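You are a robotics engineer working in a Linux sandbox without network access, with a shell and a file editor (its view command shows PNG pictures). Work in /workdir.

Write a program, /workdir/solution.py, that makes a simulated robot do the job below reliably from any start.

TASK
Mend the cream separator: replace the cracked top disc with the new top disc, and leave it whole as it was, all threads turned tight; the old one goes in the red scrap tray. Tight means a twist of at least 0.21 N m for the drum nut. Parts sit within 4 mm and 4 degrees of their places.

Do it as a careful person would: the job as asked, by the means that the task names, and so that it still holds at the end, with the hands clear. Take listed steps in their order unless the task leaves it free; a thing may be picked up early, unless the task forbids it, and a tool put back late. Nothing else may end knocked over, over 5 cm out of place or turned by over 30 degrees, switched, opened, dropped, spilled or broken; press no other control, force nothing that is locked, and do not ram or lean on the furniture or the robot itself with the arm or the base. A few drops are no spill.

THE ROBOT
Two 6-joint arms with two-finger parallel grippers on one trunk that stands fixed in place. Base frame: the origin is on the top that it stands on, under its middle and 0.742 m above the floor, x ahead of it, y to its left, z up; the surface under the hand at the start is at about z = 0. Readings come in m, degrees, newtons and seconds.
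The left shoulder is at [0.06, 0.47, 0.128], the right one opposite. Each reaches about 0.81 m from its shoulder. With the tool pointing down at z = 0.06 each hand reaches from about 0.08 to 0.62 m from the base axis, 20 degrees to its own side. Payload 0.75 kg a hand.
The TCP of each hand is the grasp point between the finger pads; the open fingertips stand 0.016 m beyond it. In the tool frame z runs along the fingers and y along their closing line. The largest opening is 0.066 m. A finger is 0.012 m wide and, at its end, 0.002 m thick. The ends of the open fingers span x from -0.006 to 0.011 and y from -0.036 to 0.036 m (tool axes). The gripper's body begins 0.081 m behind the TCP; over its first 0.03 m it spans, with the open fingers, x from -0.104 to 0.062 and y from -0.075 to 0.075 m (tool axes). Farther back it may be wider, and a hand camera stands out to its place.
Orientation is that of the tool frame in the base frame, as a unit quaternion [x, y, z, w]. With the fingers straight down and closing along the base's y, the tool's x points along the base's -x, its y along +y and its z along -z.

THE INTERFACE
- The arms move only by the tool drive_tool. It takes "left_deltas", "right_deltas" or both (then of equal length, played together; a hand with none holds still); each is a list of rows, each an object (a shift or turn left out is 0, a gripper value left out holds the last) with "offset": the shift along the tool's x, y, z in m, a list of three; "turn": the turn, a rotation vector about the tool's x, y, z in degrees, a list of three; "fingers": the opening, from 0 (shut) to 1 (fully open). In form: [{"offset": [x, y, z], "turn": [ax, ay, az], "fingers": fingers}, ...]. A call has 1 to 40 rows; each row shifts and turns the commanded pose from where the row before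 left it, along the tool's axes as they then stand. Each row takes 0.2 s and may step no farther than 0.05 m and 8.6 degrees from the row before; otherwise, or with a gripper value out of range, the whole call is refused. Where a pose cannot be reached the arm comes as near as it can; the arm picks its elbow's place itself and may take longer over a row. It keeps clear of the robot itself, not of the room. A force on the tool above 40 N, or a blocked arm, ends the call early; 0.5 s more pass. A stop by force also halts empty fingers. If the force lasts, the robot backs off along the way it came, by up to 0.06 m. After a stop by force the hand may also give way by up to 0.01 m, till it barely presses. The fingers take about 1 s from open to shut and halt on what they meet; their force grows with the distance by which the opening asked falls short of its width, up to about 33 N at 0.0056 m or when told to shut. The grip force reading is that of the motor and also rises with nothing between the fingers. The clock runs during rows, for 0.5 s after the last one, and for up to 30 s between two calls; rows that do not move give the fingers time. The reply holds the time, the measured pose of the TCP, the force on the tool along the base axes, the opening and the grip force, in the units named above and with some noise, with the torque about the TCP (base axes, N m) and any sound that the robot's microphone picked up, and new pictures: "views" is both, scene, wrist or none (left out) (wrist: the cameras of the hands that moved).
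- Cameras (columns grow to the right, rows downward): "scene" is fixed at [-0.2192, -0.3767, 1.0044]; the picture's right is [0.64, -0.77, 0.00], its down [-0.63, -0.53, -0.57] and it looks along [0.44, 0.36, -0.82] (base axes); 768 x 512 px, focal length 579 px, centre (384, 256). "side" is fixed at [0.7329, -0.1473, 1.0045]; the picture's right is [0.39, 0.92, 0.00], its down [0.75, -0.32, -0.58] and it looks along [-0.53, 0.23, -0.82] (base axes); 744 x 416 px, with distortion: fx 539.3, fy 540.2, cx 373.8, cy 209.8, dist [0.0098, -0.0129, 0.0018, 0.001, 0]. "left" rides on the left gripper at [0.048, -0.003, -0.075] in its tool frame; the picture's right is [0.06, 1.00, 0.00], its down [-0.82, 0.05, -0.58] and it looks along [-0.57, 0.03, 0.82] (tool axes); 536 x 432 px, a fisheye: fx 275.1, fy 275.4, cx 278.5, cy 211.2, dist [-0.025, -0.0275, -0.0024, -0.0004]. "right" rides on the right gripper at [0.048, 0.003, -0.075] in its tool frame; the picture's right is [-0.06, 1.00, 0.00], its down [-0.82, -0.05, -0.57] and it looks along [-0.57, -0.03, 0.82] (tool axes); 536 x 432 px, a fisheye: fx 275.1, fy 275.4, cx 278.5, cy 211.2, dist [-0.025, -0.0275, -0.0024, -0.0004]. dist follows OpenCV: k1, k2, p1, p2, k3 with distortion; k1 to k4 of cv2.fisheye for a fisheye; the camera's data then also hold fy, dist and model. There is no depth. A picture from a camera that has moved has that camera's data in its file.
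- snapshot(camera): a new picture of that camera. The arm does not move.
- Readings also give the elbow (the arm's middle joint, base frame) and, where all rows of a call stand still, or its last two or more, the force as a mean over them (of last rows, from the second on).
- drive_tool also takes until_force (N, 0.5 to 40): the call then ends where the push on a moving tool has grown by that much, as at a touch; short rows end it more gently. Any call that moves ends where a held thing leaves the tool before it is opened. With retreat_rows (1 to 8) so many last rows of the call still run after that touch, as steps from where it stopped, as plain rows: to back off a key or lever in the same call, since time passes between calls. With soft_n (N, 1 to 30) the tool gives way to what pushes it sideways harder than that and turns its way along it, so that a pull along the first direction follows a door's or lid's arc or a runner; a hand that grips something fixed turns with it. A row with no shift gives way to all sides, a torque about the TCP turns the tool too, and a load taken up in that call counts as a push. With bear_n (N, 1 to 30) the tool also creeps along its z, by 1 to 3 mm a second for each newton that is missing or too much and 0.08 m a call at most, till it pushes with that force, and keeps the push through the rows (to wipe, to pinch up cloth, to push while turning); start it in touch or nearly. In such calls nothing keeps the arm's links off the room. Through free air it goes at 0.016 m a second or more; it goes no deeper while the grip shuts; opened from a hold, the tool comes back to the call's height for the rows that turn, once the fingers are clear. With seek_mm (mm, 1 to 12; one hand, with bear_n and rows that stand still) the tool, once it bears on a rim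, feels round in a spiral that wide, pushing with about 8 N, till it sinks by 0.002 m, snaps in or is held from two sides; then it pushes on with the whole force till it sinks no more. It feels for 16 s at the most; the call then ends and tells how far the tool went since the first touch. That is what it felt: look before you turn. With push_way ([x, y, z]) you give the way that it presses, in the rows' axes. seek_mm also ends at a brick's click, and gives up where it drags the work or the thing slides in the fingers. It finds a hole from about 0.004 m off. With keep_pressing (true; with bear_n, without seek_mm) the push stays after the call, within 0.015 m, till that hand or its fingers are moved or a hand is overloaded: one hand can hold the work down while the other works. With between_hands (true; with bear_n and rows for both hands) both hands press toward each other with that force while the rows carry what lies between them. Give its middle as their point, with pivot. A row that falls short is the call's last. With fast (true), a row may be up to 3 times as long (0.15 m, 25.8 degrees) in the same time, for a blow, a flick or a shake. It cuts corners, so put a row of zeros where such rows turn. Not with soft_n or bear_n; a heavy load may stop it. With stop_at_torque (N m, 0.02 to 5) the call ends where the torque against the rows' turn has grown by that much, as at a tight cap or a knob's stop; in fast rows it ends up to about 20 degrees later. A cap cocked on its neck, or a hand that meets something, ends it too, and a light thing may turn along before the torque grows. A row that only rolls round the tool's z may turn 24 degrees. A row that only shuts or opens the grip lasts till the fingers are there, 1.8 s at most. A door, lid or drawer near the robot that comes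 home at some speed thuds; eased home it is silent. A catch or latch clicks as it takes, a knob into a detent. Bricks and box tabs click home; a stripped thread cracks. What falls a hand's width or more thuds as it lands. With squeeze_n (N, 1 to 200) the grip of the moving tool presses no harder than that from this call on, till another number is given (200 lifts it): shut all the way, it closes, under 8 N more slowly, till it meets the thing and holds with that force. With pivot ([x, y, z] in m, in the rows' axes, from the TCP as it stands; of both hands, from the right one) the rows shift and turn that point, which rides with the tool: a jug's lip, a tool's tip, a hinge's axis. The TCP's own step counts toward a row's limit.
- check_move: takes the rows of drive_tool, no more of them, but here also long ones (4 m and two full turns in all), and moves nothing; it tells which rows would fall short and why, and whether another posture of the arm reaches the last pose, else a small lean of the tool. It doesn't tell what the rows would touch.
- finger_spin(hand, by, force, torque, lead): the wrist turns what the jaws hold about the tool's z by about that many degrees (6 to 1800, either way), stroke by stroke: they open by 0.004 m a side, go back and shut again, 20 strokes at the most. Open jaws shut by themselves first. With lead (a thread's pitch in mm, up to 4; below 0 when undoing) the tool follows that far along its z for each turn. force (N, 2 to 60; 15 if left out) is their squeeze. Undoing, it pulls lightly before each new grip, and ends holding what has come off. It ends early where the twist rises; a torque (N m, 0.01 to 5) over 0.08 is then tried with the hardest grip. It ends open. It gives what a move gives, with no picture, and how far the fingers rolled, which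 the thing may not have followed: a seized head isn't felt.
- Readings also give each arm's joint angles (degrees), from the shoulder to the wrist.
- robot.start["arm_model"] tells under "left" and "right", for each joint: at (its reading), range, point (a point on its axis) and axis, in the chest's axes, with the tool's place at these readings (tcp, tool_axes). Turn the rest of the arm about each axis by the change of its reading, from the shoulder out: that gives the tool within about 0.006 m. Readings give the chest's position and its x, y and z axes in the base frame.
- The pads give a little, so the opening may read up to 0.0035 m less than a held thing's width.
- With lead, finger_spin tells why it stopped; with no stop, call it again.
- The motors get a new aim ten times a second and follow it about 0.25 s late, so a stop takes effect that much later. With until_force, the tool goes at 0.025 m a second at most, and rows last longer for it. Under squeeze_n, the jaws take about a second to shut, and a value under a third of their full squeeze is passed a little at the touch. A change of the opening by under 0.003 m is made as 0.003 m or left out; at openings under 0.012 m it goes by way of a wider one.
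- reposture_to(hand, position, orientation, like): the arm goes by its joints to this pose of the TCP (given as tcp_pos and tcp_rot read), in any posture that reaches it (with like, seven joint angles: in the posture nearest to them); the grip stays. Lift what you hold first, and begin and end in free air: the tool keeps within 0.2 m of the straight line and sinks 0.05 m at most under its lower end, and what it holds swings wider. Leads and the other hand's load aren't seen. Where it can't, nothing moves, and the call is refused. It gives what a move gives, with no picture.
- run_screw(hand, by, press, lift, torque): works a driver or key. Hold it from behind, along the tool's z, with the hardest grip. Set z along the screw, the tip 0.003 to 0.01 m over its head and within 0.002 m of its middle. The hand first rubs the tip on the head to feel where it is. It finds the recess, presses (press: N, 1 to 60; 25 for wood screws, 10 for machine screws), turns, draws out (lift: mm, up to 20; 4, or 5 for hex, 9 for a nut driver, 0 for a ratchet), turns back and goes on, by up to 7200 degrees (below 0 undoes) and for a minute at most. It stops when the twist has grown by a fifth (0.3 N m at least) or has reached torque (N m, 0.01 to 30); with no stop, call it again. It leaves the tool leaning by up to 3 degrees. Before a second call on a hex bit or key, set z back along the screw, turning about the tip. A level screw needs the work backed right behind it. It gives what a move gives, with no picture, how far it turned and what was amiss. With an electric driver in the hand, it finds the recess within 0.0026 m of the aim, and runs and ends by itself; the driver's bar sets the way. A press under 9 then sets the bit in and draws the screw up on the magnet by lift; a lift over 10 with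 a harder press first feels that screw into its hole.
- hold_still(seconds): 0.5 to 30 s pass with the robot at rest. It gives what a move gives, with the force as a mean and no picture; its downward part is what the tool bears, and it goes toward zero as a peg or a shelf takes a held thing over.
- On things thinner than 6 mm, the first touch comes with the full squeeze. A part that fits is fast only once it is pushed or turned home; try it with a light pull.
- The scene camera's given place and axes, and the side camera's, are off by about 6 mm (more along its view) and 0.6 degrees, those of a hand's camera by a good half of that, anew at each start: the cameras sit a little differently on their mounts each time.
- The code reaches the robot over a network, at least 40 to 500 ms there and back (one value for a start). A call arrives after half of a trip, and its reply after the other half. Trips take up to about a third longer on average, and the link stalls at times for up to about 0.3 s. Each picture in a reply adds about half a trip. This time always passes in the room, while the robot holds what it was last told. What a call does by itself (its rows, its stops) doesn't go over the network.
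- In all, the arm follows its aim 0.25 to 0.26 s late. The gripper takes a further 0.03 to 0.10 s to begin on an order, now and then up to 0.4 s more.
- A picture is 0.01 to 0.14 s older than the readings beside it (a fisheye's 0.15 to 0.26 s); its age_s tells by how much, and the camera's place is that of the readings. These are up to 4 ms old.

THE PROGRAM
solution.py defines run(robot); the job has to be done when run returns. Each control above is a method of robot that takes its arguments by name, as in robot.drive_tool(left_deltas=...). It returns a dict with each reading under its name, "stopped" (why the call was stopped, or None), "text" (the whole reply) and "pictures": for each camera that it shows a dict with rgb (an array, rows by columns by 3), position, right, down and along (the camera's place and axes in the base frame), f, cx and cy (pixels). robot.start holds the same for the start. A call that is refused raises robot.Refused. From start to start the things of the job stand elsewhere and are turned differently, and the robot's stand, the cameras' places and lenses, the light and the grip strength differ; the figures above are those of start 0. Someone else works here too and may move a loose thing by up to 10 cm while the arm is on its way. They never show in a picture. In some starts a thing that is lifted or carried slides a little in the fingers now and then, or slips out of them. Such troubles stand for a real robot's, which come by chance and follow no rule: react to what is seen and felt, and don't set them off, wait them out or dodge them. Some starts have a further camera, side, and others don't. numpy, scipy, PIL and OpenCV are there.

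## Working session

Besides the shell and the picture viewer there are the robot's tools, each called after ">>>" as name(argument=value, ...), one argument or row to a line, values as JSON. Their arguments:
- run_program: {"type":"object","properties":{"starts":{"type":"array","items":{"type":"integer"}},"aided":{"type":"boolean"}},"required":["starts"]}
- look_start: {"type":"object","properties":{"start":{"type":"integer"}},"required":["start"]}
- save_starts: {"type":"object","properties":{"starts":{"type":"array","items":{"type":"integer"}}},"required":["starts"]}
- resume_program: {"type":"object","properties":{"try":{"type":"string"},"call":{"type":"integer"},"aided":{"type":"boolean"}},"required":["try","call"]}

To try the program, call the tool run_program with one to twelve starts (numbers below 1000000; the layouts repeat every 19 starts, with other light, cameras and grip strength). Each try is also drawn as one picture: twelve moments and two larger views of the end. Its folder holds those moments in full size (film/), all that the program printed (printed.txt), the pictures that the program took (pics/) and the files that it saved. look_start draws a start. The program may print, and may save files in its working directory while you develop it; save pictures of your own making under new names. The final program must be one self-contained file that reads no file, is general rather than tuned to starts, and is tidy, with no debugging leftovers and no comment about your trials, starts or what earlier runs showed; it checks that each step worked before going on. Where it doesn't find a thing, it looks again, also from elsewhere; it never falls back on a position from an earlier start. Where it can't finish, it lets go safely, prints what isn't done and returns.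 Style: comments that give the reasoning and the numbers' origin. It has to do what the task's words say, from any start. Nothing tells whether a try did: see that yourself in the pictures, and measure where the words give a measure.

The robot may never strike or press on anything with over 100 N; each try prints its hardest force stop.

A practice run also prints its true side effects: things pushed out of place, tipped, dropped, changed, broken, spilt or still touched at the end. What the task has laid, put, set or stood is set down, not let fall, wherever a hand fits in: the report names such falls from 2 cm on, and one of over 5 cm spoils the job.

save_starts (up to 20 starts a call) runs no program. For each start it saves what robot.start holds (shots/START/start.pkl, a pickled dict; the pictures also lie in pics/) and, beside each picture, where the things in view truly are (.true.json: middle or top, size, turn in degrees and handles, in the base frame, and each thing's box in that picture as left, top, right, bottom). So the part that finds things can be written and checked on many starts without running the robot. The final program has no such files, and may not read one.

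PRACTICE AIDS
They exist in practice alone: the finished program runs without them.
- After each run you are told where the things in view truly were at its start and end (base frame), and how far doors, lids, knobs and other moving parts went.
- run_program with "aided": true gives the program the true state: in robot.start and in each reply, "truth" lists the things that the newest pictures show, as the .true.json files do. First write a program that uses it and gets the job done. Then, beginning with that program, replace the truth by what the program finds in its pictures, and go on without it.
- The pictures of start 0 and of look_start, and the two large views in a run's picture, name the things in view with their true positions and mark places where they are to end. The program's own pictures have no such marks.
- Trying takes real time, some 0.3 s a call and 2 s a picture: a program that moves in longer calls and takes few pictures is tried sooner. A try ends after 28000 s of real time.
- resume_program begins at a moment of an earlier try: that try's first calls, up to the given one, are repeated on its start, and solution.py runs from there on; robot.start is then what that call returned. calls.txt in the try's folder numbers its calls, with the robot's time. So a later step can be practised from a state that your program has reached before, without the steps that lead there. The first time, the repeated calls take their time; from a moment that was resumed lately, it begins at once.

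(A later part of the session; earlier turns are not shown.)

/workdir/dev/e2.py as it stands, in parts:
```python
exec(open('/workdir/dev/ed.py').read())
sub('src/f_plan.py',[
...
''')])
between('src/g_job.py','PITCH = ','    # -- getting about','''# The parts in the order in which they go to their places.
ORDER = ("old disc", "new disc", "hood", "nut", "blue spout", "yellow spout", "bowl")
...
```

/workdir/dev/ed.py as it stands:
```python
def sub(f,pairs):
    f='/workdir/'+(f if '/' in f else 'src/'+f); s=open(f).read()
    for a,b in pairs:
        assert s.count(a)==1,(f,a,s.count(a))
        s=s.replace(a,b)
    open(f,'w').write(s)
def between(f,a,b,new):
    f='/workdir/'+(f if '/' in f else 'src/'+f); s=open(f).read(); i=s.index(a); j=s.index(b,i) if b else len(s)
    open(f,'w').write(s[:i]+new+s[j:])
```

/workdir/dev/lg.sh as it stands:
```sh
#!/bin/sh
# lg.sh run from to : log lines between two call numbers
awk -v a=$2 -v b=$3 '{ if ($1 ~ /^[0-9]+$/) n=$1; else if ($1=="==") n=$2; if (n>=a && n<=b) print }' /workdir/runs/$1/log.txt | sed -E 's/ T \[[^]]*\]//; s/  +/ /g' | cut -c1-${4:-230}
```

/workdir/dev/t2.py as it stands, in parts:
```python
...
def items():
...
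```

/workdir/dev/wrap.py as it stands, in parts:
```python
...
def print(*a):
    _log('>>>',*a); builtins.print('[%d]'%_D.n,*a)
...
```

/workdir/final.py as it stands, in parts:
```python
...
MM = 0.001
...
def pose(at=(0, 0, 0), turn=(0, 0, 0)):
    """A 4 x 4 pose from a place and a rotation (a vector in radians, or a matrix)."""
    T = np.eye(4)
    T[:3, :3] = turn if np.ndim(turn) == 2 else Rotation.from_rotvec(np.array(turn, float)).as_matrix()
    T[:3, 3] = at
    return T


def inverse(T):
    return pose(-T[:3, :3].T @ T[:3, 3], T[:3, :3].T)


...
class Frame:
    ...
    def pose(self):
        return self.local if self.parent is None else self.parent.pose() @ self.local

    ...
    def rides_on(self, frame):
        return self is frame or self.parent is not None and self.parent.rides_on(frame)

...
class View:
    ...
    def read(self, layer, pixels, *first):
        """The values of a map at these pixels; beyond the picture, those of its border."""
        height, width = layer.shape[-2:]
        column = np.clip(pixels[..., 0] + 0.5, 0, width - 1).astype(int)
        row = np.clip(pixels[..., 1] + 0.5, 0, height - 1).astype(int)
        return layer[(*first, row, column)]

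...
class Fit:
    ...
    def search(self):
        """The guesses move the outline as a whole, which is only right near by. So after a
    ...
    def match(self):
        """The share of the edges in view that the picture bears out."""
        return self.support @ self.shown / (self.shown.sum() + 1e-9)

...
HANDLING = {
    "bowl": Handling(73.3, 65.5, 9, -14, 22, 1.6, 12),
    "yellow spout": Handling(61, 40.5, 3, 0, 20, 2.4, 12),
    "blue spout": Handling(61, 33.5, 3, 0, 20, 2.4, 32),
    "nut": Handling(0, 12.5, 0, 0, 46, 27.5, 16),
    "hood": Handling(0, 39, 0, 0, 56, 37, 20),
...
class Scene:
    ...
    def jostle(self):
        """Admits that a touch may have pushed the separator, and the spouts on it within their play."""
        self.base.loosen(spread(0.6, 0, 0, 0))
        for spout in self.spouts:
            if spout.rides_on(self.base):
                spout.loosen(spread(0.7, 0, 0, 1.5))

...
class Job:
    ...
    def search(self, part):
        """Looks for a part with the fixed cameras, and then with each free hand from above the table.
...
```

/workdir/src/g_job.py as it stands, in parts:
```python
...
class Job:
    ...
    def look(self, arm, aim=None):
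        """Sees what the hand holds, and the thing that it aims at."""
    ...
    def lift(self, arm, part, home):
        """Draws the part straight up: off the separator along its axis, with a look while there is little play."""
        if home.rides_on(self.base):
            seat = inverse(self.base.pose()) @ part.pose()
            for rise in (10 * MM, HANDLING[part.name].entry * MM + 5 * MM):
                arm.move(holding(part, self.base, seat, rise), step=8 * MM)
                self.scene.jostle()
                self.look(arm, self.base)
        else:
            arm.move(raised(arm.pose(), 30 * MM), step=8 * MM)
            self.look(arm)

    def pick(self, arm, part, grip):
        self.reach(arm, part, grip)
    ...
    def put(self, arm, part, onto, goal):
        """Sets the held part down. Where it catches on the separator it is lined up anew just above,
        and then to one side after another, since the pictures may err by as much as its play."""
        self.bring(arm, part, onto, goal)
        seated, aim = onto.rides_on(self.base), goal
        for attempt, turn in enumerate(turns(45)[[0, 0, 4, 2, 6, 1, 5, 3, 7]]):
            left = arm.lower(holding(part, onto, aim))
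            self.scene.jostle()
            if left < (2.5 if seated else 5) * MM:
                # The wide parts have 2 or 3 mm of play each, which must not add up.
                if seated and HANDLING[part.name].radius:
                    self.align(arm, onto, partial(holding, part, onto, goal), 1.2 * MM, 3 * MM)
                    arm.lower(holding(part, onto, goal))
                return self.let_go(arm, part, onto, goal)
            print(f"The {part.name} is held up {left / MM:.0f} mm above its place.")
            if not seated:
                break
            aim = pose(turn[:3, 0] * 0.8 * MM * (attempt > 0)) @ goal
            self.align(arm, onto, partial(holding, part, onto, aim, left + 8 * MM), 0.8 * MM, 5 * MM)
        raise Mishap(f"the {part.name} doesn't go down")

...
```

View /workdir/v/a.png

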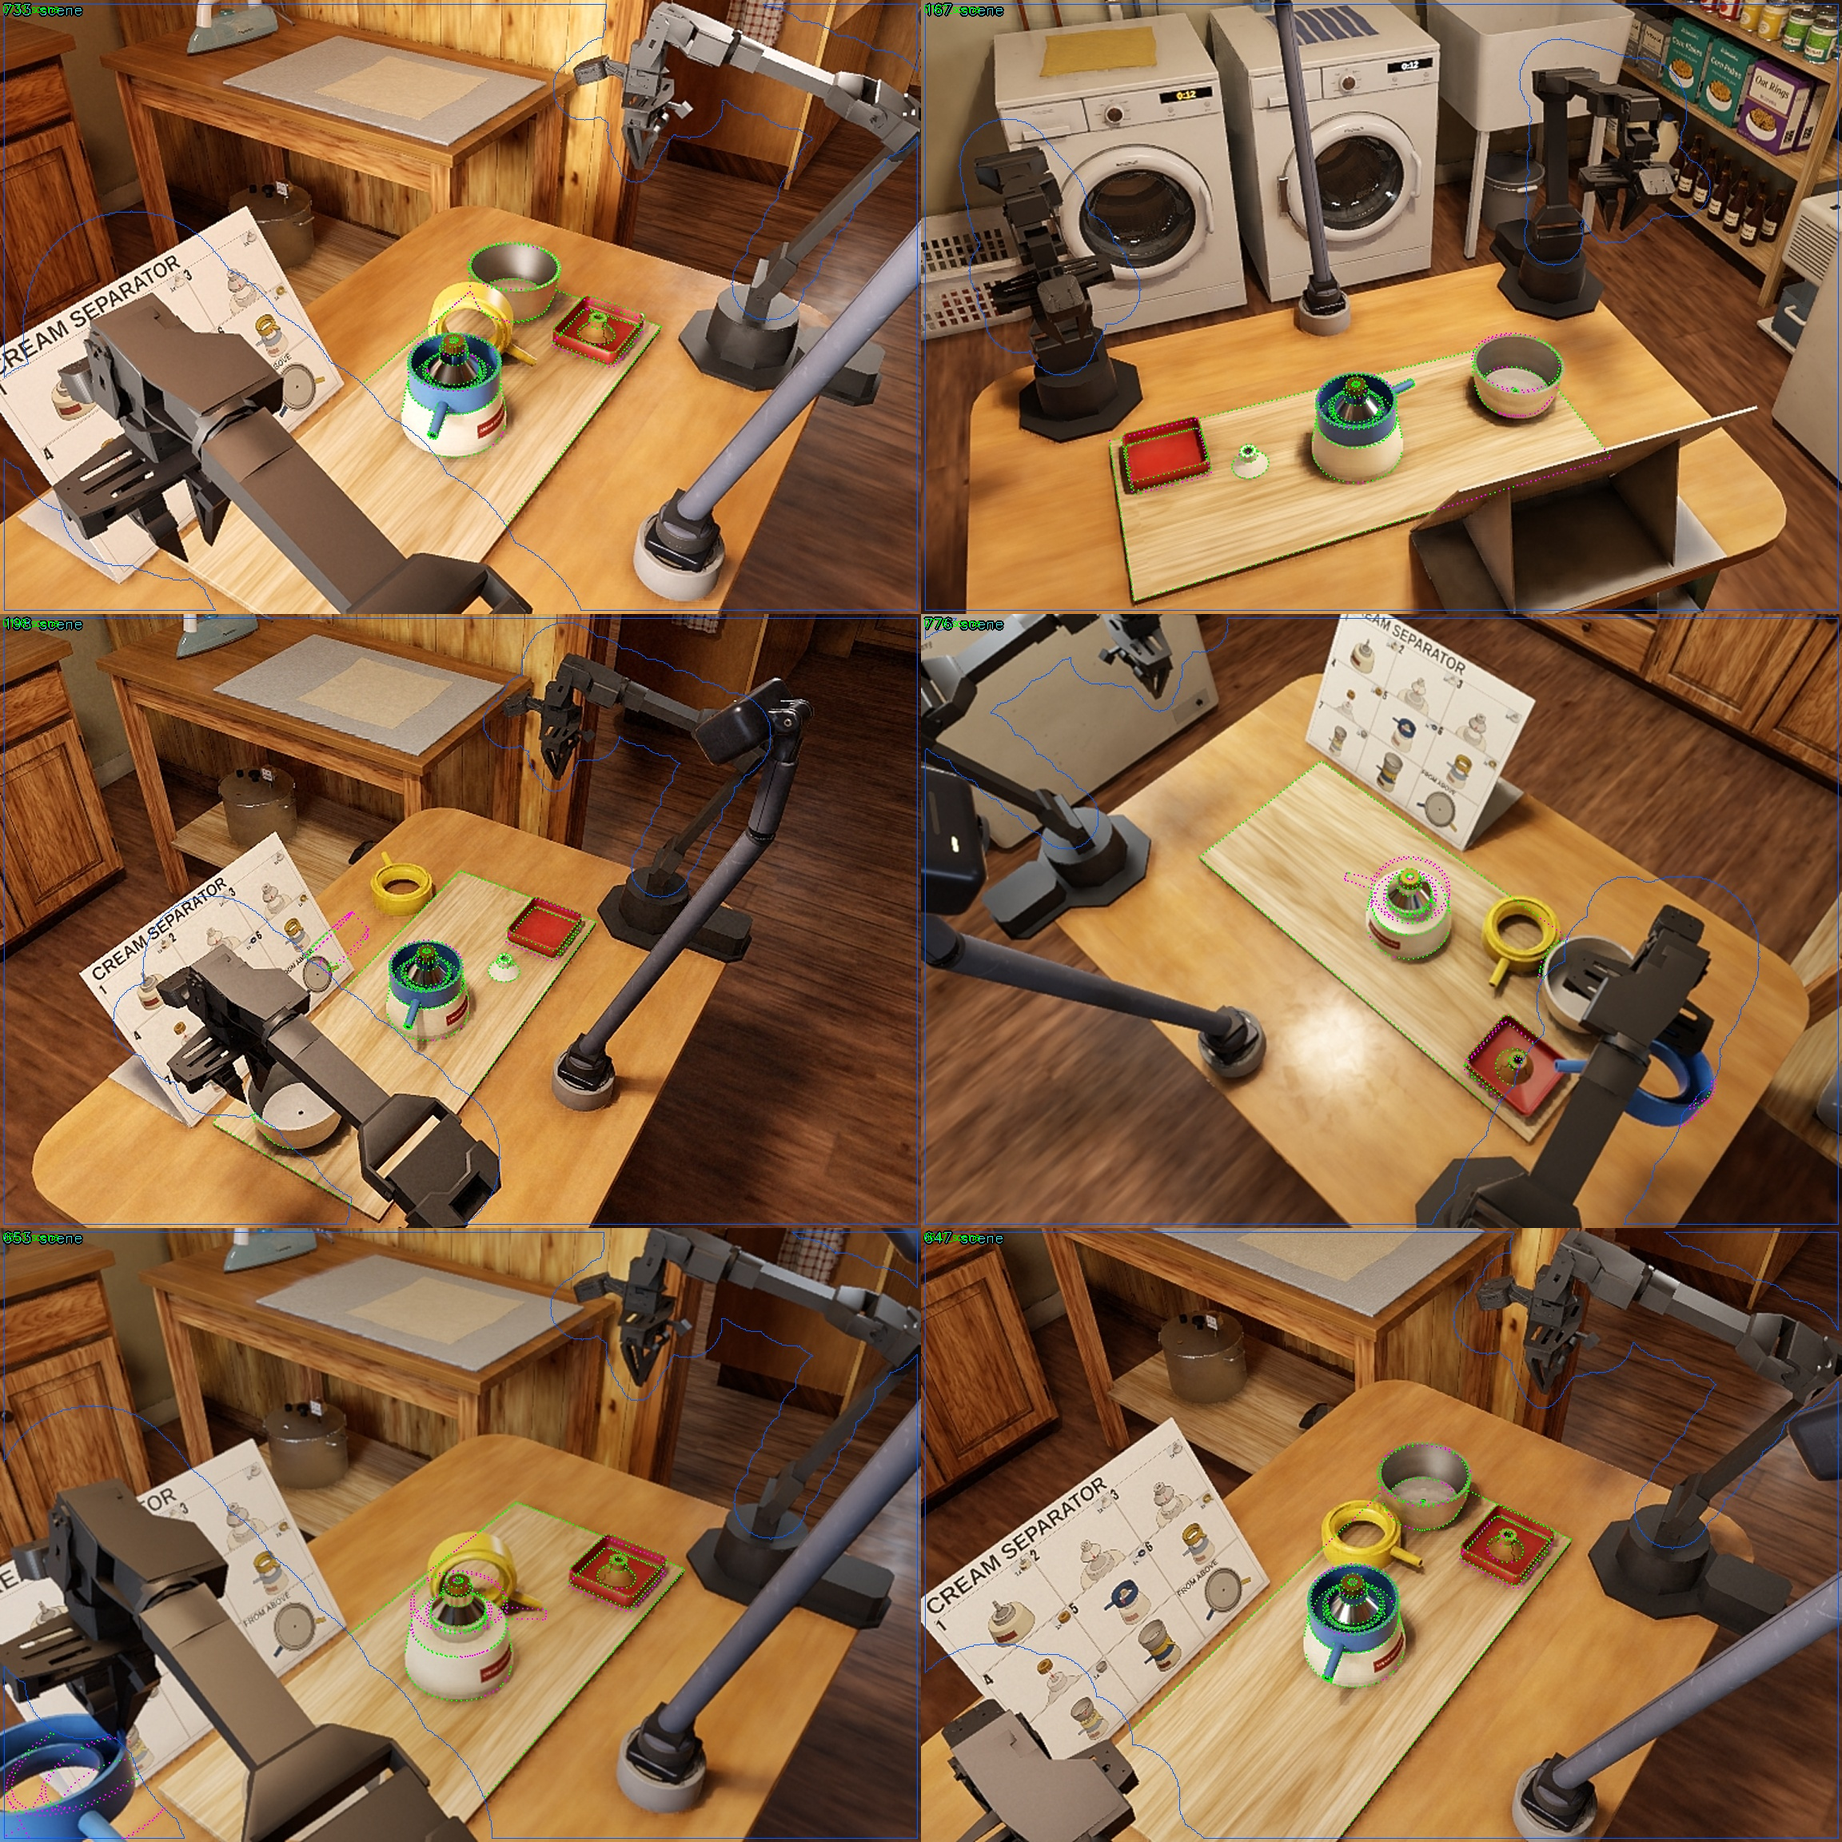

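```bash
cd /workdir; python - <<'E'
import glob,re
for f in sorted(glob.glob('runs/02[0-9]_*/log.txt')+glob.glob('runs/01[6-9]_*/log.txt')):
    L=open(f).read().split('\n')
    for i,l in enumerate(L):
        if l.startswith('>>>') and 'slipped' in l and not any('DROP' in x for x in L[max(i-12,0):i]):
            name=re.search(r'the (.+) has slipped',l).group(1)
            out=next((x for x in L[i:i+60] if 'FIND True' in x),'')
            m=re.search(r'([a-z ]+) \[([^\]]+)\] tilt (\S+)',out)
            print(f.split('/')[1].replace('_start','/'),name,'->',(m.group(2),m.group(3)) if m else 'not found soon')
E
```

```text
019/16 nut -> ('421.3 360.   12. ', '0.0')
019/2 nut -> not found soon
019/6 new disc -> (' 211.5 -153.3   12.1', '0.0')
019/6 blue spout -> ('285.  240.8  12. ', '0.0')
023/10101 blue spout -> ('267.6 264.1  12.1', '0.0')
023/21212 hood -> ('359.2  40.3 102.4', '0.3')
023/21212 hood -> ('464.5 150.4  12. ', '0.0')
023/21212 nut -> ('396.7 189.3  12. ', '0.0')
023/21212 bowl -> ('417.2 344.2  12.2', '0.1')
023/87878 blue spout -> ('268.4 282.6  12. ', '0.0')
024/43434 nut -> ('308.5   4.2 158.8', '0.7')
024/43434 yellow spout -> (' 371.4 -299.2   12.2', '0.0')
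024/54545 bowl -> ('365.6 -54.  166. ', '6.2')
025/200001 nut -> ('415.4 136.6  11.9', '0.0')
025/200002 blue spout -> not found soon
025/200004 hood -> ('350.  -57.9 102.4', '0.1')
026/200001 nut -> ('395.  181.5  12. ', '0.0')
027/400002 nut -> (' 466.7 -196.    12. ', '0.0')
027/400003 blue spout -> ('404.6 249.4  11.9', '0.0')
027/400003 blue spout -> ('410.5 250.5  11.9', '0.0')
027/400005 bowl -> ('403.  343.   12.1', '0.1')
027/400007 nut -> (' 298.5 -172.2   12.1', '0.0')
027/400008 bowl -> ('364.2 303.2  12.1', '0.1')
027/400009 blue spout -> ('410.9 253.   12. ', '0.0')
027/400010 bowl -> ('417.7 265.5  12. ', '0.0')
027/400012 hood -> (' 232.  -126.5   12.1', '0.0')
```

```bash
cd /workdir; F='missing False\|PIPE\|^ [0-9]* [0-9]*s\|== .*\(travel\|go_home\|sight\|fetch\|transfer\|pick\|align\|take_stock\)\|held rel\|miss \['; sh dev/lg.sh 027_start400005 640 735 170 | grep -v "$F" | cut -c1-170 | head -60
```

```text
 see hand True 16/0.59/n152/z1.7 27/0.78/n160/z1.4 bowl [409.6 343.8 34.7] tilt 3.8 yaw 60.3 [err [-7. 1. 0.] tilt 4 yaw -30.0] 
 == 641 put left bowl 
 == 641 bring left bowl 
>>> DROP bowl 7 of 13
>>> Looking again, since the bowl has slipped out of the fingers.
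 == 644 retrieve left
 FIND True 29/0.83/n138/z0.9 29/0.82/n146/z0.8 6/0.43/n72/z1.0 -3/0.22/n220/z1.4 1/0.27/n182/z0.9 5/0.38/n74/z1.1 8/0.40/n231/z1.4 2/0.40/n189/z3.7 29/0.81/n146/z0.6 29/0
 STOCK ['blue spout'] new disc [0.4 0. 0. ] [ 0. -0. -29.4] | hood [ 0.3 -0.7 -0.3] [0.1 0.1 0.1] | nut [ 0. 0.1 -0.2] [-0.1 -0.1 -0. ] | blue spout [ 0. 0.5 -0.1] [ 0.1 
 == 651 advance blue spout yellow spout bowl
 == 651 reach right yellow spout 
 see hand True 112/0.83/n770/z4.6 base [349.9 46.5 11.8] tilt 0.2 yaw 0.2 [err [-5. 2. -0.] tilt 0 yaw -90.0] 
 yellow spout [348.5 46.3 114.4] tilt 0.2 yaw -99.8 [err [-5. 2. -1.] tilt 0 yaw -100.0]
 see hand True 122/0.83/n770/z1.8 base [349.8 46.3 11.8] tilt 0.2 yaw 0.2 [err [-5. 2. -0.] tilt 0 yaw -90.0] 
 yellow spout [348.4 46.2 114.3] tilt 0.2 yaw -99.8 [err [-5. 2. -1.] tilt 0 yaw -100.0]
 lower left -5.0
 see hand True 113/0.81/n661/z2.0 base [349.7 46.3 11.8] tilt 0.2 yaw 0.2 [err [-6. 1. -0.] tilt 0 yaw -90.0] 
 yellow spout [348.3 46.2 114.2] tilt 0.2 yaw -99.8 [err [-5. 2. -1.] tilt 0 yaw -100.0]
 == 660 shut right yellow spout
 == 661 take_up right yellow spout
 == 661 lift right yellow spout 
 see hand True 35/0.84/n336/z2.7 yellow spout [350.9 45.6 121.7] tilt 2.4 yaw -102.8 [err [-6. 2. 0.] tilt 3 yaw -104.0] 
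 see hand True 74/0.78/n290/z1.8 base [350. 47. 11.8] tilt 0.2 yaw 0.2 [err [-5. 2. -0.] tilt 0 yaw -90.0] 
 see hand True 37/0.83/n342/z0.9 yellow spout [348.4 46.5 139.3] tilt 1.2 yaw -100.0 [err [-5. 2. 1.] tilt 1 yaw -100.0] 
 see hand True 81/0.87/n327/z3.6 base [349.8 46.8 11.8] tilt 0.2 yaw 0.2 [err [-5. 2. -0.] tilt 0 yaw -90.0] 
 == 665 put right yellow spout board 
 == 665 bring right yellow spout board 
 see hand True 38/0.85/n340/z1.1 yellow spout [ 421.9 -147.7 168.3] tilt 1.1 yaw -89.8 [err [-5. 1. -0.] tilt 1 yaw -90.0] 
 see hand True 5/0.70/n14/z0.9 base [349.6 46.7 11.8] tilt 0.2 yaw 0.2 [err [-6. 2. -0.] tilt 0 yaw -90.0] 
 see hand True 7/0.88/n13/z0.7 bowl [356.2 188.2 12.1] tilt 0.0 yaw 17.5 [err [-7. 1. -0.] tilt 0 yaw -65.0] 
 see hand True 40/0.87/n340/z0.8 yellow spout [ 421.5 -147. 24.6] tilt 0.3 yaw -89.5 [err [-5. 1. 0.] tilt 0 yaw -90.0] 
 lower left 0.1
 == 675 let_go right yellow spout board 
 see hand True 39/0.87/n298/z0.5 yellow spout [ 424.8 -149. 12.4] tilt 0.2 yaw -89.7 [err [-4. 1. -0.] tilt 0 yaw -90.0] 
 see hand True 39/0.87/n298/z0.1 yellow spout [ 424.8 -149. 12.4] tilt 0.2 yaw -89.7 [err [-4. 1. -0.] tilt 0 yaw -90.0] 
 STOCK ['blue spout'] new disc [0.4 0. 0. ] [ 0. -0. -29.4] | hood [ 0.3 -0.7 -0.2] [0.1 0.1 0.2] | nut [ 0. 0.1 -0.1] [-0.1 -0.1 -0. ] | blue spout [-0.5 -1.9 -0. ] [ 0.
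 == 682 advance blue spout yellow spout bowl
 == 682 reach left blue spout 
 see hand True 90/0.75/n671/z1.9 base [349.9 46. 11.8] tilt 0.2 yaw 0.2 [err [-5. 1. -0.] tilt 0 yaw -90.0] 
 blue spout [352. 46.7 81.7] tilt 0.2 yaw 122.9 [err [-5. 1. -0.] tilt 0 yaw 123.0]
 see hand True 85/0.76/n620/z1.1 base [350. 46.1 11.8] tilt 0.2 yaw 0.2 [err [-5. 1. -0.] tilt 0 yaw -90.0] 
 blue spout [352. 46.7 81.7] tilt 0.2 yaw 122.9 [err [-5. 1. -0.] tilt 0 yaw 123.0]
 lower left 0.6
 see hand True 78/0.75/n572/z1.2 base [349.8 46. 11.8] tilt 0.2 yaw 0.2 [err [-5. 1. -0.] tilt 0 yaw -90.0] 
 blue spout [351.9 46.7 81.7] tilt 0.2 yaw 123.0 [err [-5. 1. -0.] tilt 0 yaw 123.0]
 == 692 shut left blue spout
 == 693 take_up left blue spout
 == 693 lift left blue spout 
 see hand True 35/0.80/n327/z1.3 blue spout [351.4 48.2 85.7] tilt 2.1 yaw 125.0 [err [-5. 1. -0.] tilt 2 yaw 125.0] 
 see hand True 39/0.62/n230/z2.0 39/0.62/n230/z1.9 39/0.63/n230/z1.9 base [350.2 46.3 11.8] tilt 0.2 yaw 0.2 [err [-5. 1. -0.] tilt 0 yaw -90.0] 
 see hand True 35/0.79/n347/z0.6 blue spout [356.3 48.2 119. ] tilt 0.6 yaw 124.2 [err [-5. 1. 0.] tilt 1 yaw 124.0] 
 see hand True 47/0.73/n184/z1.4 base [350.2 45.7 11.8] tilt 0.2 yaw 0.2 [err [-5. 1. -0.] tilt 0 yaw -90.0] 
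 == 697 put left blue spout 
 == 697 bring left blue spout 
 see hand True 35/0.79/n351/z0.5 blue spout [348.1 44.3 178.4] tilt 0.3 yaw 109.7 [err [-5. 1. 0.] tilt 1 yaw 109.0] 
 see hand True 51/0.78/n179/z2.1 base [350.2 45.7 11.8] tilt 0.2 yaw 0.2 [err [-5. 1. -0.] tilt 0 yaw -90.0] 
 see hand True 36/0.80/n354/z0.2 blue spout [349.8 44.9 179.6] tilt 0.6 yaw 109.8 [err [-5. 2. 2.] tilt 1 yaw 109.0] 
 see hand True 52/0.78/n178/z1.1 base [350.4 45.7 11.8] tilt 0.2 yaw 0.2 [err [-5. 1. -0.] tilt 0 yaw -90.0] 
 lower left -5.1
 see hand True 34/0.77/n349/z0.3 blue spout [349.8 46.5 115.1] tilt 0.3 yaw 110.0 [err [-6. 1. 1.] tilt 0 yaw 110.0] 
 see hand True 43/0.75/n159/z2.4 base [350.2 45.9 11.8] tilt 0.2 yaw 0.2 [err [-5. 1. -0.] tilt 0 yaw -90.0] 
```

```bash
cd /workdir; sh dev/lg.sh 027_start400005 710 1054 330 | grep "advance\|STOCK\|>>>\|let_go" | sed 's/new disc \[.*| blue/blue/' | cut -c1-200; echo; sh dev/lg.sh 027_start400005 290 360 170 | grep "held rel\|>>>\|lower left\|see hand.*new disc" | cut -c1-170 | awk 'NR%1==0' | sed 's/see hand True//' | head -70
```

```text
>>> The blue spout is held up 3 mm above its place.
 == 736 let_go left blue spout 
 STOCK ['yellow spout'] blue spout [-0.3 0.2 0. ] [-0. -0. -1.2]
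 == 743 advance yellow spout bowl
 == 775 let_go right yellow spout 
 STOCK ['bowl'] blue spout [-0. 0.1 -0. ] [ 0. -0. -1.5] | yellow spout [-0.2 -0.2 0. ] [ 0. -0. -0.6]
 == 781 advance bowl
 == 839 let_go left bowl 
 STOCK ['blue spout'] blue spout [0.7 0.2 0. ] [-0. -0.1 7.9] | yellow spout [-1. 1. 0.] [0. 0. 9.8] | bowl [-0.1 -0.4 0. ] [0. 0. 0.2]
 == 846 advance blue spout yellow spout bowl
 == 869 let_go left bowl board 
 STOCK ['blue spout'] blue spout [-0.8 -1. -0. ] [-0.1 -0.2 6.7] | yellow spout [-1.5 0. 0. ] [-0. 0. 5.8]
 == 876 advance blue spout yellow spout bowl
 == 897 let_go right yellow spout board 
 STOCK ['blue spout'] blue spout [ 1.9 -1.3 -0. ] [-0. -0.2 4. ]
 == 904 advance blue spout yellow spout bowl
 == 942 let_go left blue spout 
 STOCK ['yellow spout'] blue spout [-0.7 -0. 0. ] [-0. -0. -0.2]
 == 949 advance yellow spout bowl
 == 985 let_go right yellow spout 
 STOCK ['bowl'] blue spout [-0.5 0.1 -0.2] [ 0. -0. -0.3] | yellow spout [-0.8 -0.5 0. ] [ 0. -0. -0.]
 == 991 advance bowl
>>> Looking again, since the bowl has slipped out of the fingers.
 STOCK ['bowl'] blue spout [-0.5 0.1 -0.2] [ 0. -0. -0.3] | yellow spout [-1. -0.6 0. ] [ 0. -0. -0.]
 == 1013 advance bowl
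 == 1045 let_go left bowl 
 STOCK [] blue spout [ 0.2 0.4 -0.2] [ 0. -0. -0.2] | yellow spout [-0.9 -0.7 -0. ] [-0. 0. -0.1] | bowl [0.1 1.1 0. ] [0. 0. 0.1]
>>> The separator is mended.

  21/0.70/n211/z3.1 new disc [348.4 45.7 189.6] tilt 0.1 yaw -30.5 [err [-7. 1. 0.] tilt 1 yaw 63.0] 
 held rel aim [-0.1 -0.4 88.2] [ 0.1 0.2 -30.6]
  26/0.72/n215/z1.4 new disc [348.4 45.8 190.4] tilt 0.4 yaw -30.4 [err [-7. 1. 1.] tilt 1 yaw 63.0] 
 held rel aim [-0.2 -0.5 88.5] [ 0.4 0. -30.6]
 lower left 1.2
  30/0.77/n215/z1.0 new disc [348.1 45.7 142.2] tilt 0.6 yaw -30.1 [err [-7. 1. 2.] tilt 2 yaw 64.0] 
 held rel aim [-0.4 -0.4 40.1] [ -0.5 -0.1 -30.2]
 lower left 20.5
>>> The new disc is held up 21 mm above its place.
  30/0.77/n215/z0.2 new disc [348.5 45.7 132.4] tilt 0.2 yaw -29.5 [err [-6. 1. 1.] tilt 2 yaw 64.0] 
 held rel aim [-0.2 -0.4 30.5] [ -0. 0.3 -29.6]
 lower left 20.1
>>> The new disc is held up 20 mm above its place.
  30/0.76/n214/z0.2 new disc [349.4 45.1 132.3] tilt 0.3 yaw -30.0 [err [-7. 0. 1.] tilt 2 yaw 64.0] 
 held rel aim [ 0.4 -1. 30.4] [ -0.2 0.1 -30.1]
  28/0.73/n214/z0.1 new disc [350. 46.1 132.9] tilt 0.1 yaw -30.4 [err [-6. 0. 1.] tilt 2 yaw 63.0] 
 held rel aim [ 1.1 -0.2 31. ] [ 0.1 0. -30.5]
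 lower left 20.4
>>> The new disc is held up 20 mm above its place.
  30/0.76/n214/z0.2 new disc [348.8 46.4 133.3] tilt 0.3 yaw -29.6 [err [-6. 0. 1.] tilt 2 yaw 64.0] 
 held rel aim [-0.1 0.2 31.4] [ -0.1 -0. -29.7]
 lower left 20.5
>>> The new disc is held up 21 mm above its place.
  30/0.77/n215/z0.8 new disc [348.6 46.1 134.3] tilt 0.7 yaw -30.1 [err [-6. 0. 1.] tilt 3 yaw 64.0] 
 held rel aim [-0.1 0.1 32.7] [ -0.6 0.4 -30.3]
 lower left 33.1
>>> The new disc is held up 33 mm above its place.
  30/0.76/n217/z0.2 new disc [348.3 45.3 139.6] tilt 1.1 yaw -29.8 [err [-7. 1. 1.] tilt 3 yaw 64.0] 
 held rel aim [-0.7 -0.9 37.5] [ -1. 0.3 -29.9]
 lower left 19.9
>>> The new disc is held up 20 mm above its place.
  29/0.74/n216/z0.1 new disc [350.2 45.9 129.2] tilt 0.4 yaw -29.6 [err [-7. -0. 1.] tilt 2 yaw 65.0] 
 held rel aim [ 1.4 -0.2 27.4] [ -0.1 -0.2 -29.7]
  29/0.75/n216/z0.1 new disc [349.5 46.7 131.8] tilt 0.2 yaw -29.6 [err [-7. 1. 1.] tilt 2 yaw 65.0] 
 held rel aim [ 0.4 0.4 29.8] [ -0.1 0.1 -29.7]
 lower left 22.4
>>> The new disc is held up 22 mm above its place.
  29/0.75/n217/z0.2 new disc [347.9 46.5 132.2] tilt 0.3 yaw -29.9 [err [-6. 1. 1.] tilt 2 yaw 64.0] 
 held rel aim [-0.9 0.2 30.5] [ -0.1 0.2 -30.1]
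  29/0.75/n216/z0.1 new disc [348.8 45.7 132.1] tilt 0.4 yaw -29.9 [err [-6. 1. 2.] tilt 2 yaw 64.0] 
 held rel aim [-0.1 -0.5 30.2] [ -0.3 0. -30.1]
```

```bash
cd /workdir; sh dev/lg.sh 027_start400005 800 846 200 | grep -v "missing False\|== .*sight\|see hand.*bowl \[" | sed 's/see hand True//; s/{.until_force.: 10}/uf/; s/\[err [^t]*tilt/[t/' | cut -c1-150
```

```text
 800 1377s l 2 d [-3.5 0.3 1.4] [0.1 0.9 0.2] -> [407.6 87.9 268.5] F [-3.4, 3.0, -3.9] op 1.5 32.2 j 5.7 
  13/0.66/n39/z1.3 base [351.2 45.8 11.9] tilt 0.2 yaw 0.1 [t 0 yaw -90.0] 
 held rel aim [-1.5 -0.1 35.8] [-0. 0.2 0.2]
 miss [ 1.6 0.1 -1.3] 0.3 deg False
 802 1379s l 2 d [-0.7 0.8 -0. ] [-0.2 -0.2 -0. ] -> [408.4 87.2 268.4] F [-2.9, 3.1, -4.4] op 1.5 33.1 j 5.6 
 803 1380s l 2 d [-0.1 0.9 -0. ] [-0.3 -0. 0. ] -> [409.4 88.1 269.1] F [-3.9, 3.8, -4.0] op 1.5 32.8 j 5.5 
  12/0.69/n34/z0.3 base [351.2 45.7 11.9] tilt 0.2 yaw 0.1 [t 0 yaw -90.0] 
 held rel aim [ 0.3 0.4 35.6] [ 0.2 -0. 0. ]
 miss [-0.3 -0.4 -1.1] 0.2 deg True
 805 1383s l 8 d [ 3.9 0.7 13.2] [ 0.2 -0.1 -0.1] uf -> [412.2 85.4 244.7] F [5.2, -4.7, 0.2] op 1.5 33.0 j 5.4 
 lower left -1.9
 == 805 align left 
 806 1385s l 2 d [ 3.7 -0.3 -0.9] [ 0.3 -0.8 0.1] -> [409.1 86.7 243.5] F [5.0, -3.6, 0.3] op 1.5 33.4 j 5.4 
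 807 1386s l 2 d [ 0.3 0.4 -0. ] [-0.1 0.1 0. ] -> [408.7 87.4 243.3] F [3.9, -3.3, -1.0] op 1.5 33.1 j 5.2 
  10/0.65/n32/z0.8 5/0.75/n14/z1.8 6/0.78/n14/z1.0 base [351.4 45.5 11.9] tilt 0.2 yaw 0.1 [t 0 yaw -90.0] 
 held rel aim [-1.1 0.3 10.9] [ 0. 0.3 -0. ]
 miss [ 1.1 -0.2 4.1] 0.3 deg False
 809 1388s l 2 d [-0.7 0.4 -0. ] [-0.1 -0.2 -0. ] -> [408.9 87.3 243.9] F [2.9, -3.2, 0.1] op 1.5 33.1 j 5.1 
 810 1389s l 2 d [-0.4 0.4 -0. ] [-0.1 -0.1 -0. ] -> [409.7 88.8 244.2] F [1.0, -2.0, -1.7] op 1.5 32.8 j 5.2 
 811 1391s l 2 d [-0.5 -1.2 -0. ] [ 0.3 -0.1 -0.1] -> [409.8 86.9 245.1] F [3.2, -3.5, 0.0] op 1.5 33.5 j 5.1 
 812 1392s l 2 d [0.7 0.1 0. ] [-0. 0.2 0.1] -> [409. 87.6 244.9] F [1.5, -1.1, -2.4] op 1.5 33.1 j 5.3 
  10/0.66/n30/z0.6 base [351.5 45.4 11.9] tilt 0.2 yaw 0.1 [t 0 yaw -90.0] 
 held rel aim [-0.4 0.2 12.3] [-0.2 0. 0. ]
 miss [ 0.4 -0.2 2.7] 0.2 deg True
 814 1394s l 5 d [1. 0.3 6. ] [-0.2 0.1 0.1] uf -> [409.8 86.9 241.2] F [3.0, -3.7, 0.9] op 1.5 33.3 j 5.4 
 815 1396s l 6 d [2.8 0.5 7.9] [-0.2 0.4 0.3] uf -> [410.4 87.6 238.3] F [3.4, -3.3, 4.0] op 1.5 32.6 j 5.3 
 816 1398s l 4 d [ 2. -0.7 5.2] [-0.1 0.7 0.3] uf -> [409.8 88.9 236.6] F [4.0, -1.4, 6.7] op 1.5 33.0 j 5.3 
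 817 1400s l 4 d [ 0.3 -1.4 4. ] [0.2 0.6 0.1] uf -> [409.6 89. 236.4] F [0.4, 0.0, 4.0] op 1.5 32.8 j 5.3 
 818 1401s l 4 d [ 0.1 -1.4 3.8] [0.2 0.6 0.1] uf -> [409.3 88.6 234.4] F [-1.4, 3.4, 1.9] op 1.5 32.5 j 5.5 
 819 1403s l 3 d [-0.5 -1. 1.9] [ 0.1 -0.1 0.4] uf -> [409.5 86.9 233. ] F [-1.8, 3.1, 2.4] op 1.5 32.6 j 5.2 
 lower left 0.2
 == 819 align left 
  6/0.67/n28/z2.7 base [351.4 46.7 11.9] tilt 0.2 yaw 0.1 [t 0 yaw -90.0] 
 held rel aim [ 0.3 -6.3 4.1] [-4.1 0.2 0. ]
 miss [-0.3 6.5 -3.8] 4.1 deg False
 821 1405s l 2 d [ 0.8 0.2 -0.9] [-3. 2.6 0.8] uf -> [407.1 86.1 234.1] F [-1.2, 1.7, 1.9] op 2.3 32.9 j 6.5 
 822 1406s l 2 d [ 0.4 2. -0. ] [-0.6 0.1 0.1] -> [407.5 86.2 233.6] F [-1.4, 2.0, 1.3] op 2.3 33.2 j 6.5 
 823 1407s l 2 d [ 0.3 1.3 -0. ] [-0.4 0.1 0.1] -> [407.5 86.2 233.6] F [-0.3, 1.1, 1.3] op 2.3 32.4 j 6.5 
 824 1408s l 2 d [ 0.4 1.4 -0. ] [-0.4 0.1 0.1] -> [407.6 86.2 233.4] F [-0.7, 0.4, 1.8] op 2.3 33.2 j 6.5 
 825 1410s l 2 d [ 0.5 0.8 -0. ] [-0.2 0.1 0.1] -> [408. 86.9 233.2] F [-0.6, -0.6, 2.5] op 2.3 33.3 j 6.5 
 held rel aim [-0.5 -4.5 4.4] [-3.6 0. 0.3]
 miss [ 0.5 4.8 -4.1] 3.6 deg False
 827 1412s l 2 d [-0.6 0.1 0.5] [-2.5 2.4 1. ] uf -> [408. 88.6 232. ] F [-2.1, 2.3, 0.2] op 2.7 33.7 j 6.5 
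 828 1413s l 2 d [-1.2 -0.7 -0. ] [ 0.2 -0.3 -0.1] -> [409.4 87.5 232.4] F [1.6, -0.4, 4.1] op 2.7 33.1 j 5.9 
 829 1414s l 2 d [-0.4 -0.9 -0. ] [ 0.3 -0.1 -0.1] -> [409.6 87.5 232.3] F [0.0, 1.3, 2.6] op 2.7 33.0 j 5.9 
 830 1415s l 2 d [-0.3 -1. -0. ] [ 0.3 -0.1 -0.1] -> [410.3 86.7 232.1] F [2.1, -0.9, 9.1] op 2.7 33.0 j 5.4 
 held rel aim [ 0. -1.4 3.3] [-3. 0. -1.9]
 miss [-0.1 1.5 -3.2] 3.5 deg False
 832 1417s l 2 d [ 0.7 -1.7 -0.4] [-2.5 2.1 -1.3] uf -> [406.5 86.3 232.6] F [-2.4, 2.8, 0.9] op 3.0 33.1 j 8.3 
 833 1418s l 2 d [-0.2 1.2 -0. ] [-0.3 -0.1 0. ] -> [406.6 86.4 231.3] F [-1.9, 2.7, 1.5] op 2.7 33.6 j 8.2 
 834 1420s l 2 d [-0.5 1. -0. ] [-0.3 -0.1 -0. ] -> [407. 86.2 231. ] F [-3.3, 3.6, -0.4] op 2.7 33.0 j 8.2 
 held rel aim [-1.1 -0.5 0.2] [-0.3 0. 0.5]
 miss [ 1.1 0.5 -0.2] 0.5 deg False
 836 1422s l 2 d [-0.3 0.8 -0. ] [-0.2 -0.1 -0. ] -> [407.4 85.5 230.9] F [-0.2, 0.5, 2.4] op 2.7 33.5 j 7.7 
 837 1423s l 2 d [ 0.1 0.8 -0. ] [-0.2 0. 0. ] -> [407.5 85.4 230.8] F [-1.0, 1.3, 3.2] op 2.7 33.0 j 7.7 
 838 1424s l 2 d [ 0.1 0.8 -0. ] [-0.2 0. 0. ] -> [407.2 85.5 231.1] F [-3.1, 2.8, -0.5] op 2.7 33.3 j 7.8 
 held rel aim [-0.8 -0.7 0.2] [-0.2 -0. 0.1]
 miss [ 0.8 0.7 -0.2] 0.2 deg True
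 lower left 0.0
 == 839 let_go left bowl 
 840 1426s l 2 d [0 0 0] [0 0 0] 0.3333333333333333 -> [408.6 86.2 231.1] F [0.8, -0.6, 1.2] op 21.7 0.1 j 7.8 
 == 840 travel left 
 841 1428s l 4 d [ -6.5 4.3 -39.5] [-0.1 -0. 0.1] -> [409.4 87.2 270.7] F [-4.0, 4.9, -3.1] op 21.7 0.0 j 5.7 
 842 1429s l 2 d [ 0.7 -1.5 3.2] [ 0.3 -0. -0.4] -> [410.9 85.4 260.7] F [2.6, -3.2, 2.2] op 21.7 0.1 j 6.3 
  31/0.80/n204/z1.4 base [351.1 46.7 11.9] tilt 0.2 yaw 0.1 [t 0 yaw -90.0] 
 bowl [350.7 46.5 155. ] tilt 0.2 yaw 0.2 [t 0 yaw -83.0]
 == 843 take_stock
 == 843 go_home left
 == 843 travel left 
 844 1431s l 2 d [ -1.6 1.3 -10.5] [-0. -0. 0.] -> [409. 86.1 278.1] F [-3.3, 4.3, -3.1] op 21.7 0.0 j 5.9 
 845 1434s l 14 d [290.2 211.1 -44.3] [ 4. 7.4 -27.6] -> [288.4 427.6 296.8] F [1.0, -0.8, 1.0] op 21.7 0.1 j -4.5 
 == 845 go_home right
 see fixed True 8/0.97/n21/z2.8 PIPE blue spout [350. 47.6 81.9] tilt 0.1 yaw 117.5 [t 0 yaw 118.0] rel [0.7 0.2 0. ] [-0. -0.1 7.7] seat 109.8
 see fixed True 1/0.30/n29/z0.4 10/0.85/n29/z2.3 PIPE yellow spout [351.8 47.8 114.9] tilt 0.2 yaw -99.8 [t 0 yaw -98.0] rel [-1. 1. 0.] [0. 0. 9.8] s
 STOCK ['blue spout'] new disc [0.3 0. 0. ] [ 0. -0. -29.4] | hood [ 0.3 -0.7 -0.2] [0.1 0.1 0.2] | nut [ 0. 0.1 -0. ] [-0.1 -0.1 -0. ] | blue spout [
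 == 846 advance blue spout yellow spout bowl
 == 846 transfer bowl board
 == 846 fetch bowl board
 == 846 pick left bowl 
 == 846 reach left bowl 
```

```bash
cd /workdir; python - <<'E'
import glob,re,collections,numpy as np
S=collections.defaultdict(list)
for f in sorted(glob.glob('runs/02[4-7]_*/log.txt')):
    L=open(f).read().split('\n'); part=None
    for i,l in enumerate(L):
        m=re.match(r'\s*== (\d+) put \w+ (.*?)\s*$',l)
        if m: part=m.group(2) if m.group(2) in('bowl','yellow spout','blue spout') else None; k=0
        if part and 'lower left' in l and 'align' in L[i+1] and float(l.split()[-1])<2.5:
            for x in L[i:i+40]:
                m=re.search(r'held rel aim \[(.*?)\] \[(.*?)\]',x)
                if m:
                    p=np.array(m.group(1).split(),float); t=np.array(m.group(2).split(),float)
                    if p[2]<8: S[part].append((p[2],np.hypot(*p[:2]),np.hypot(*t[:2]),f.split('/')[1].replace('_start','/')))
                    break
        if 'let_go' in l: part=None
for k,v in S.items():
    a=np.array([x[:3] for x in v]); print(k,len(v),'z pct',np.percentile(a[:,0],[0,50,90]).round(1),'side',np.percentile(a[:,1],[50,90]).round(1),'tilt',np.percentile(a[:,2],[50,90]).round(1))
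    for x in sorted(v,reverse=True)[:5]: print('    %.1f %.1f %.1f %s'%x)
E
```

```text
blue spout 43 z pct [-0.7  0.2  0.6] side [0.8 1.4] tilt [0.3 0.5]
    1.0 0.7 0.4 026/300008
    0.9 1.4 0.5 027/400005
    0.9 0.2 0.1 025/200009
    0.7 0.7 0.1 025/200003
    0.6 0.8 0.5 027/400005
yellow spout 41 z pct [-0.6  0.7  1.3] side [0.6 1.2] tilt [0.3 0.6]
    1.6 1.0 0.4 026/300002
    1.6 0.4 0.4 027/400005
    1.5 0.6 0.3 027/400002
    1.4 2.0 1.4 024/98989
    1.3 0.8 0.5 025/200003
bowl 37 z pct [-0.5  0.9  1.5] side [0.9 1.5] tilt [0.3 0.7]
    4.1 6.3 4.1 027/400005
    1.9 1.1 0.8 026/200008
    1.9 0.6 0.6 025/200005
    1.6 1.5 0.4 025/200012
    1.4 0.4 0.0 025/200009
```

```bash
cd /workdir; export OMP_NUM_THREADS=1 OPENBLAS_NUM_THREADS=1
python - <<'E'
exec(open('/workdir/dev/ed.py').read())
sub('g_job.py',[("""        seated, aim = onto.rides_on(self.base), goal
""","""        seated, aim = onto.rides_on(self.base), goal
        wide = seated and HANDLING[part.name].radius
"""),
("""            self.scene.jostle()
            if left < (2.5 if seated else 5) * MM:
                # The wide parts have 2 or 3 mm of play each, which must not add up.
                if seated and HANDLING[part.name].radius:
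""","""            self.scene.jostle()
            if wide:            # caught at one side, it tips in the fingers and lets the hand come down all the same
                self.look(arm, onto)
                left = (inverse(onto.pose()) @ part.pose())[2, 3]
            if left < (2.5 if seated else 5) * MM:
                if wide:        # each has 2 or 3 mm of play, which must not add up
""")])
E
(for a in "400003 660 590" "400011 690 590" "400006 170 100"; do set -- $a; python dev/lost2.py runs/027_start$1 $2 $3; done > v/b.txt 2>&1 & for a in "400009 740 600" "400012 650 590" "400008 200 88"; do set -- $a; python dev/lost2.py runs/027_start$1 $2 $3; done > v/c.txt 2>&1; wait); cut -c1-420 v/b.txt v/c.txt
```

```text
027_start400003 660 660 [(597, 'yellow spout'), (602, 'yellow spout'), (606, 'yellow spout'), (624, 'yellow spout'), (628, 'yellow spout'), (645, 'yellow spout'), (649, 'yellow spout')]
027_start400011 684 690 [(608, 'yellow spout'), (612, 'yellow spout'), (657, 'base'), (681, 'yellow spout')]
027_start400006 170 170 [(112, 'yellow spout'), (115, 'yellow spout'), (118, 'yellow spout'), (144, 'yellow spout'), (147, 'yellow spout'), (168, 'yellow spout')]
027_start400009 740 740 [(612, 'yellow spout'), (615, 'yellow spout'), (618, 'yellow spout'), (622, 'yellow spout'), (626, 'yellow spout'), (630, 'yellow spout'), (656, 'yellow spout'), (658, 'base'), (659, 'yellow spout'), (662, 'yellow spout'), (666, 'yellow spout'), (670, 'yellow spout'), (674, 'yellow spout'), (678, 'yellow spout'), (682, 'yellow spout'), (684, 'yellow spout')]
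027_start400012 650 650 [(603, 'yellow spout'), (607, 'yellow spout'), (612, 'yellow spout'), (617, 'yellow spout'), (622, 'yellow spout'), (627, 'yellow spout'), (632, 'yellow spout'), (635, 'yellow spout'), (649, 'yellow spout')]
027_start400008 200 200 [(98, 'yellow spout'), (103, 'yellow spout'), (107, 'yellow spout'), (112, 'yellow spout'), (117, 'yellow spout'), (122, 'yellow spout'), (127, 'yellow spout'), (132, 'yellow spout'), (135, 'yellow spout')]
```

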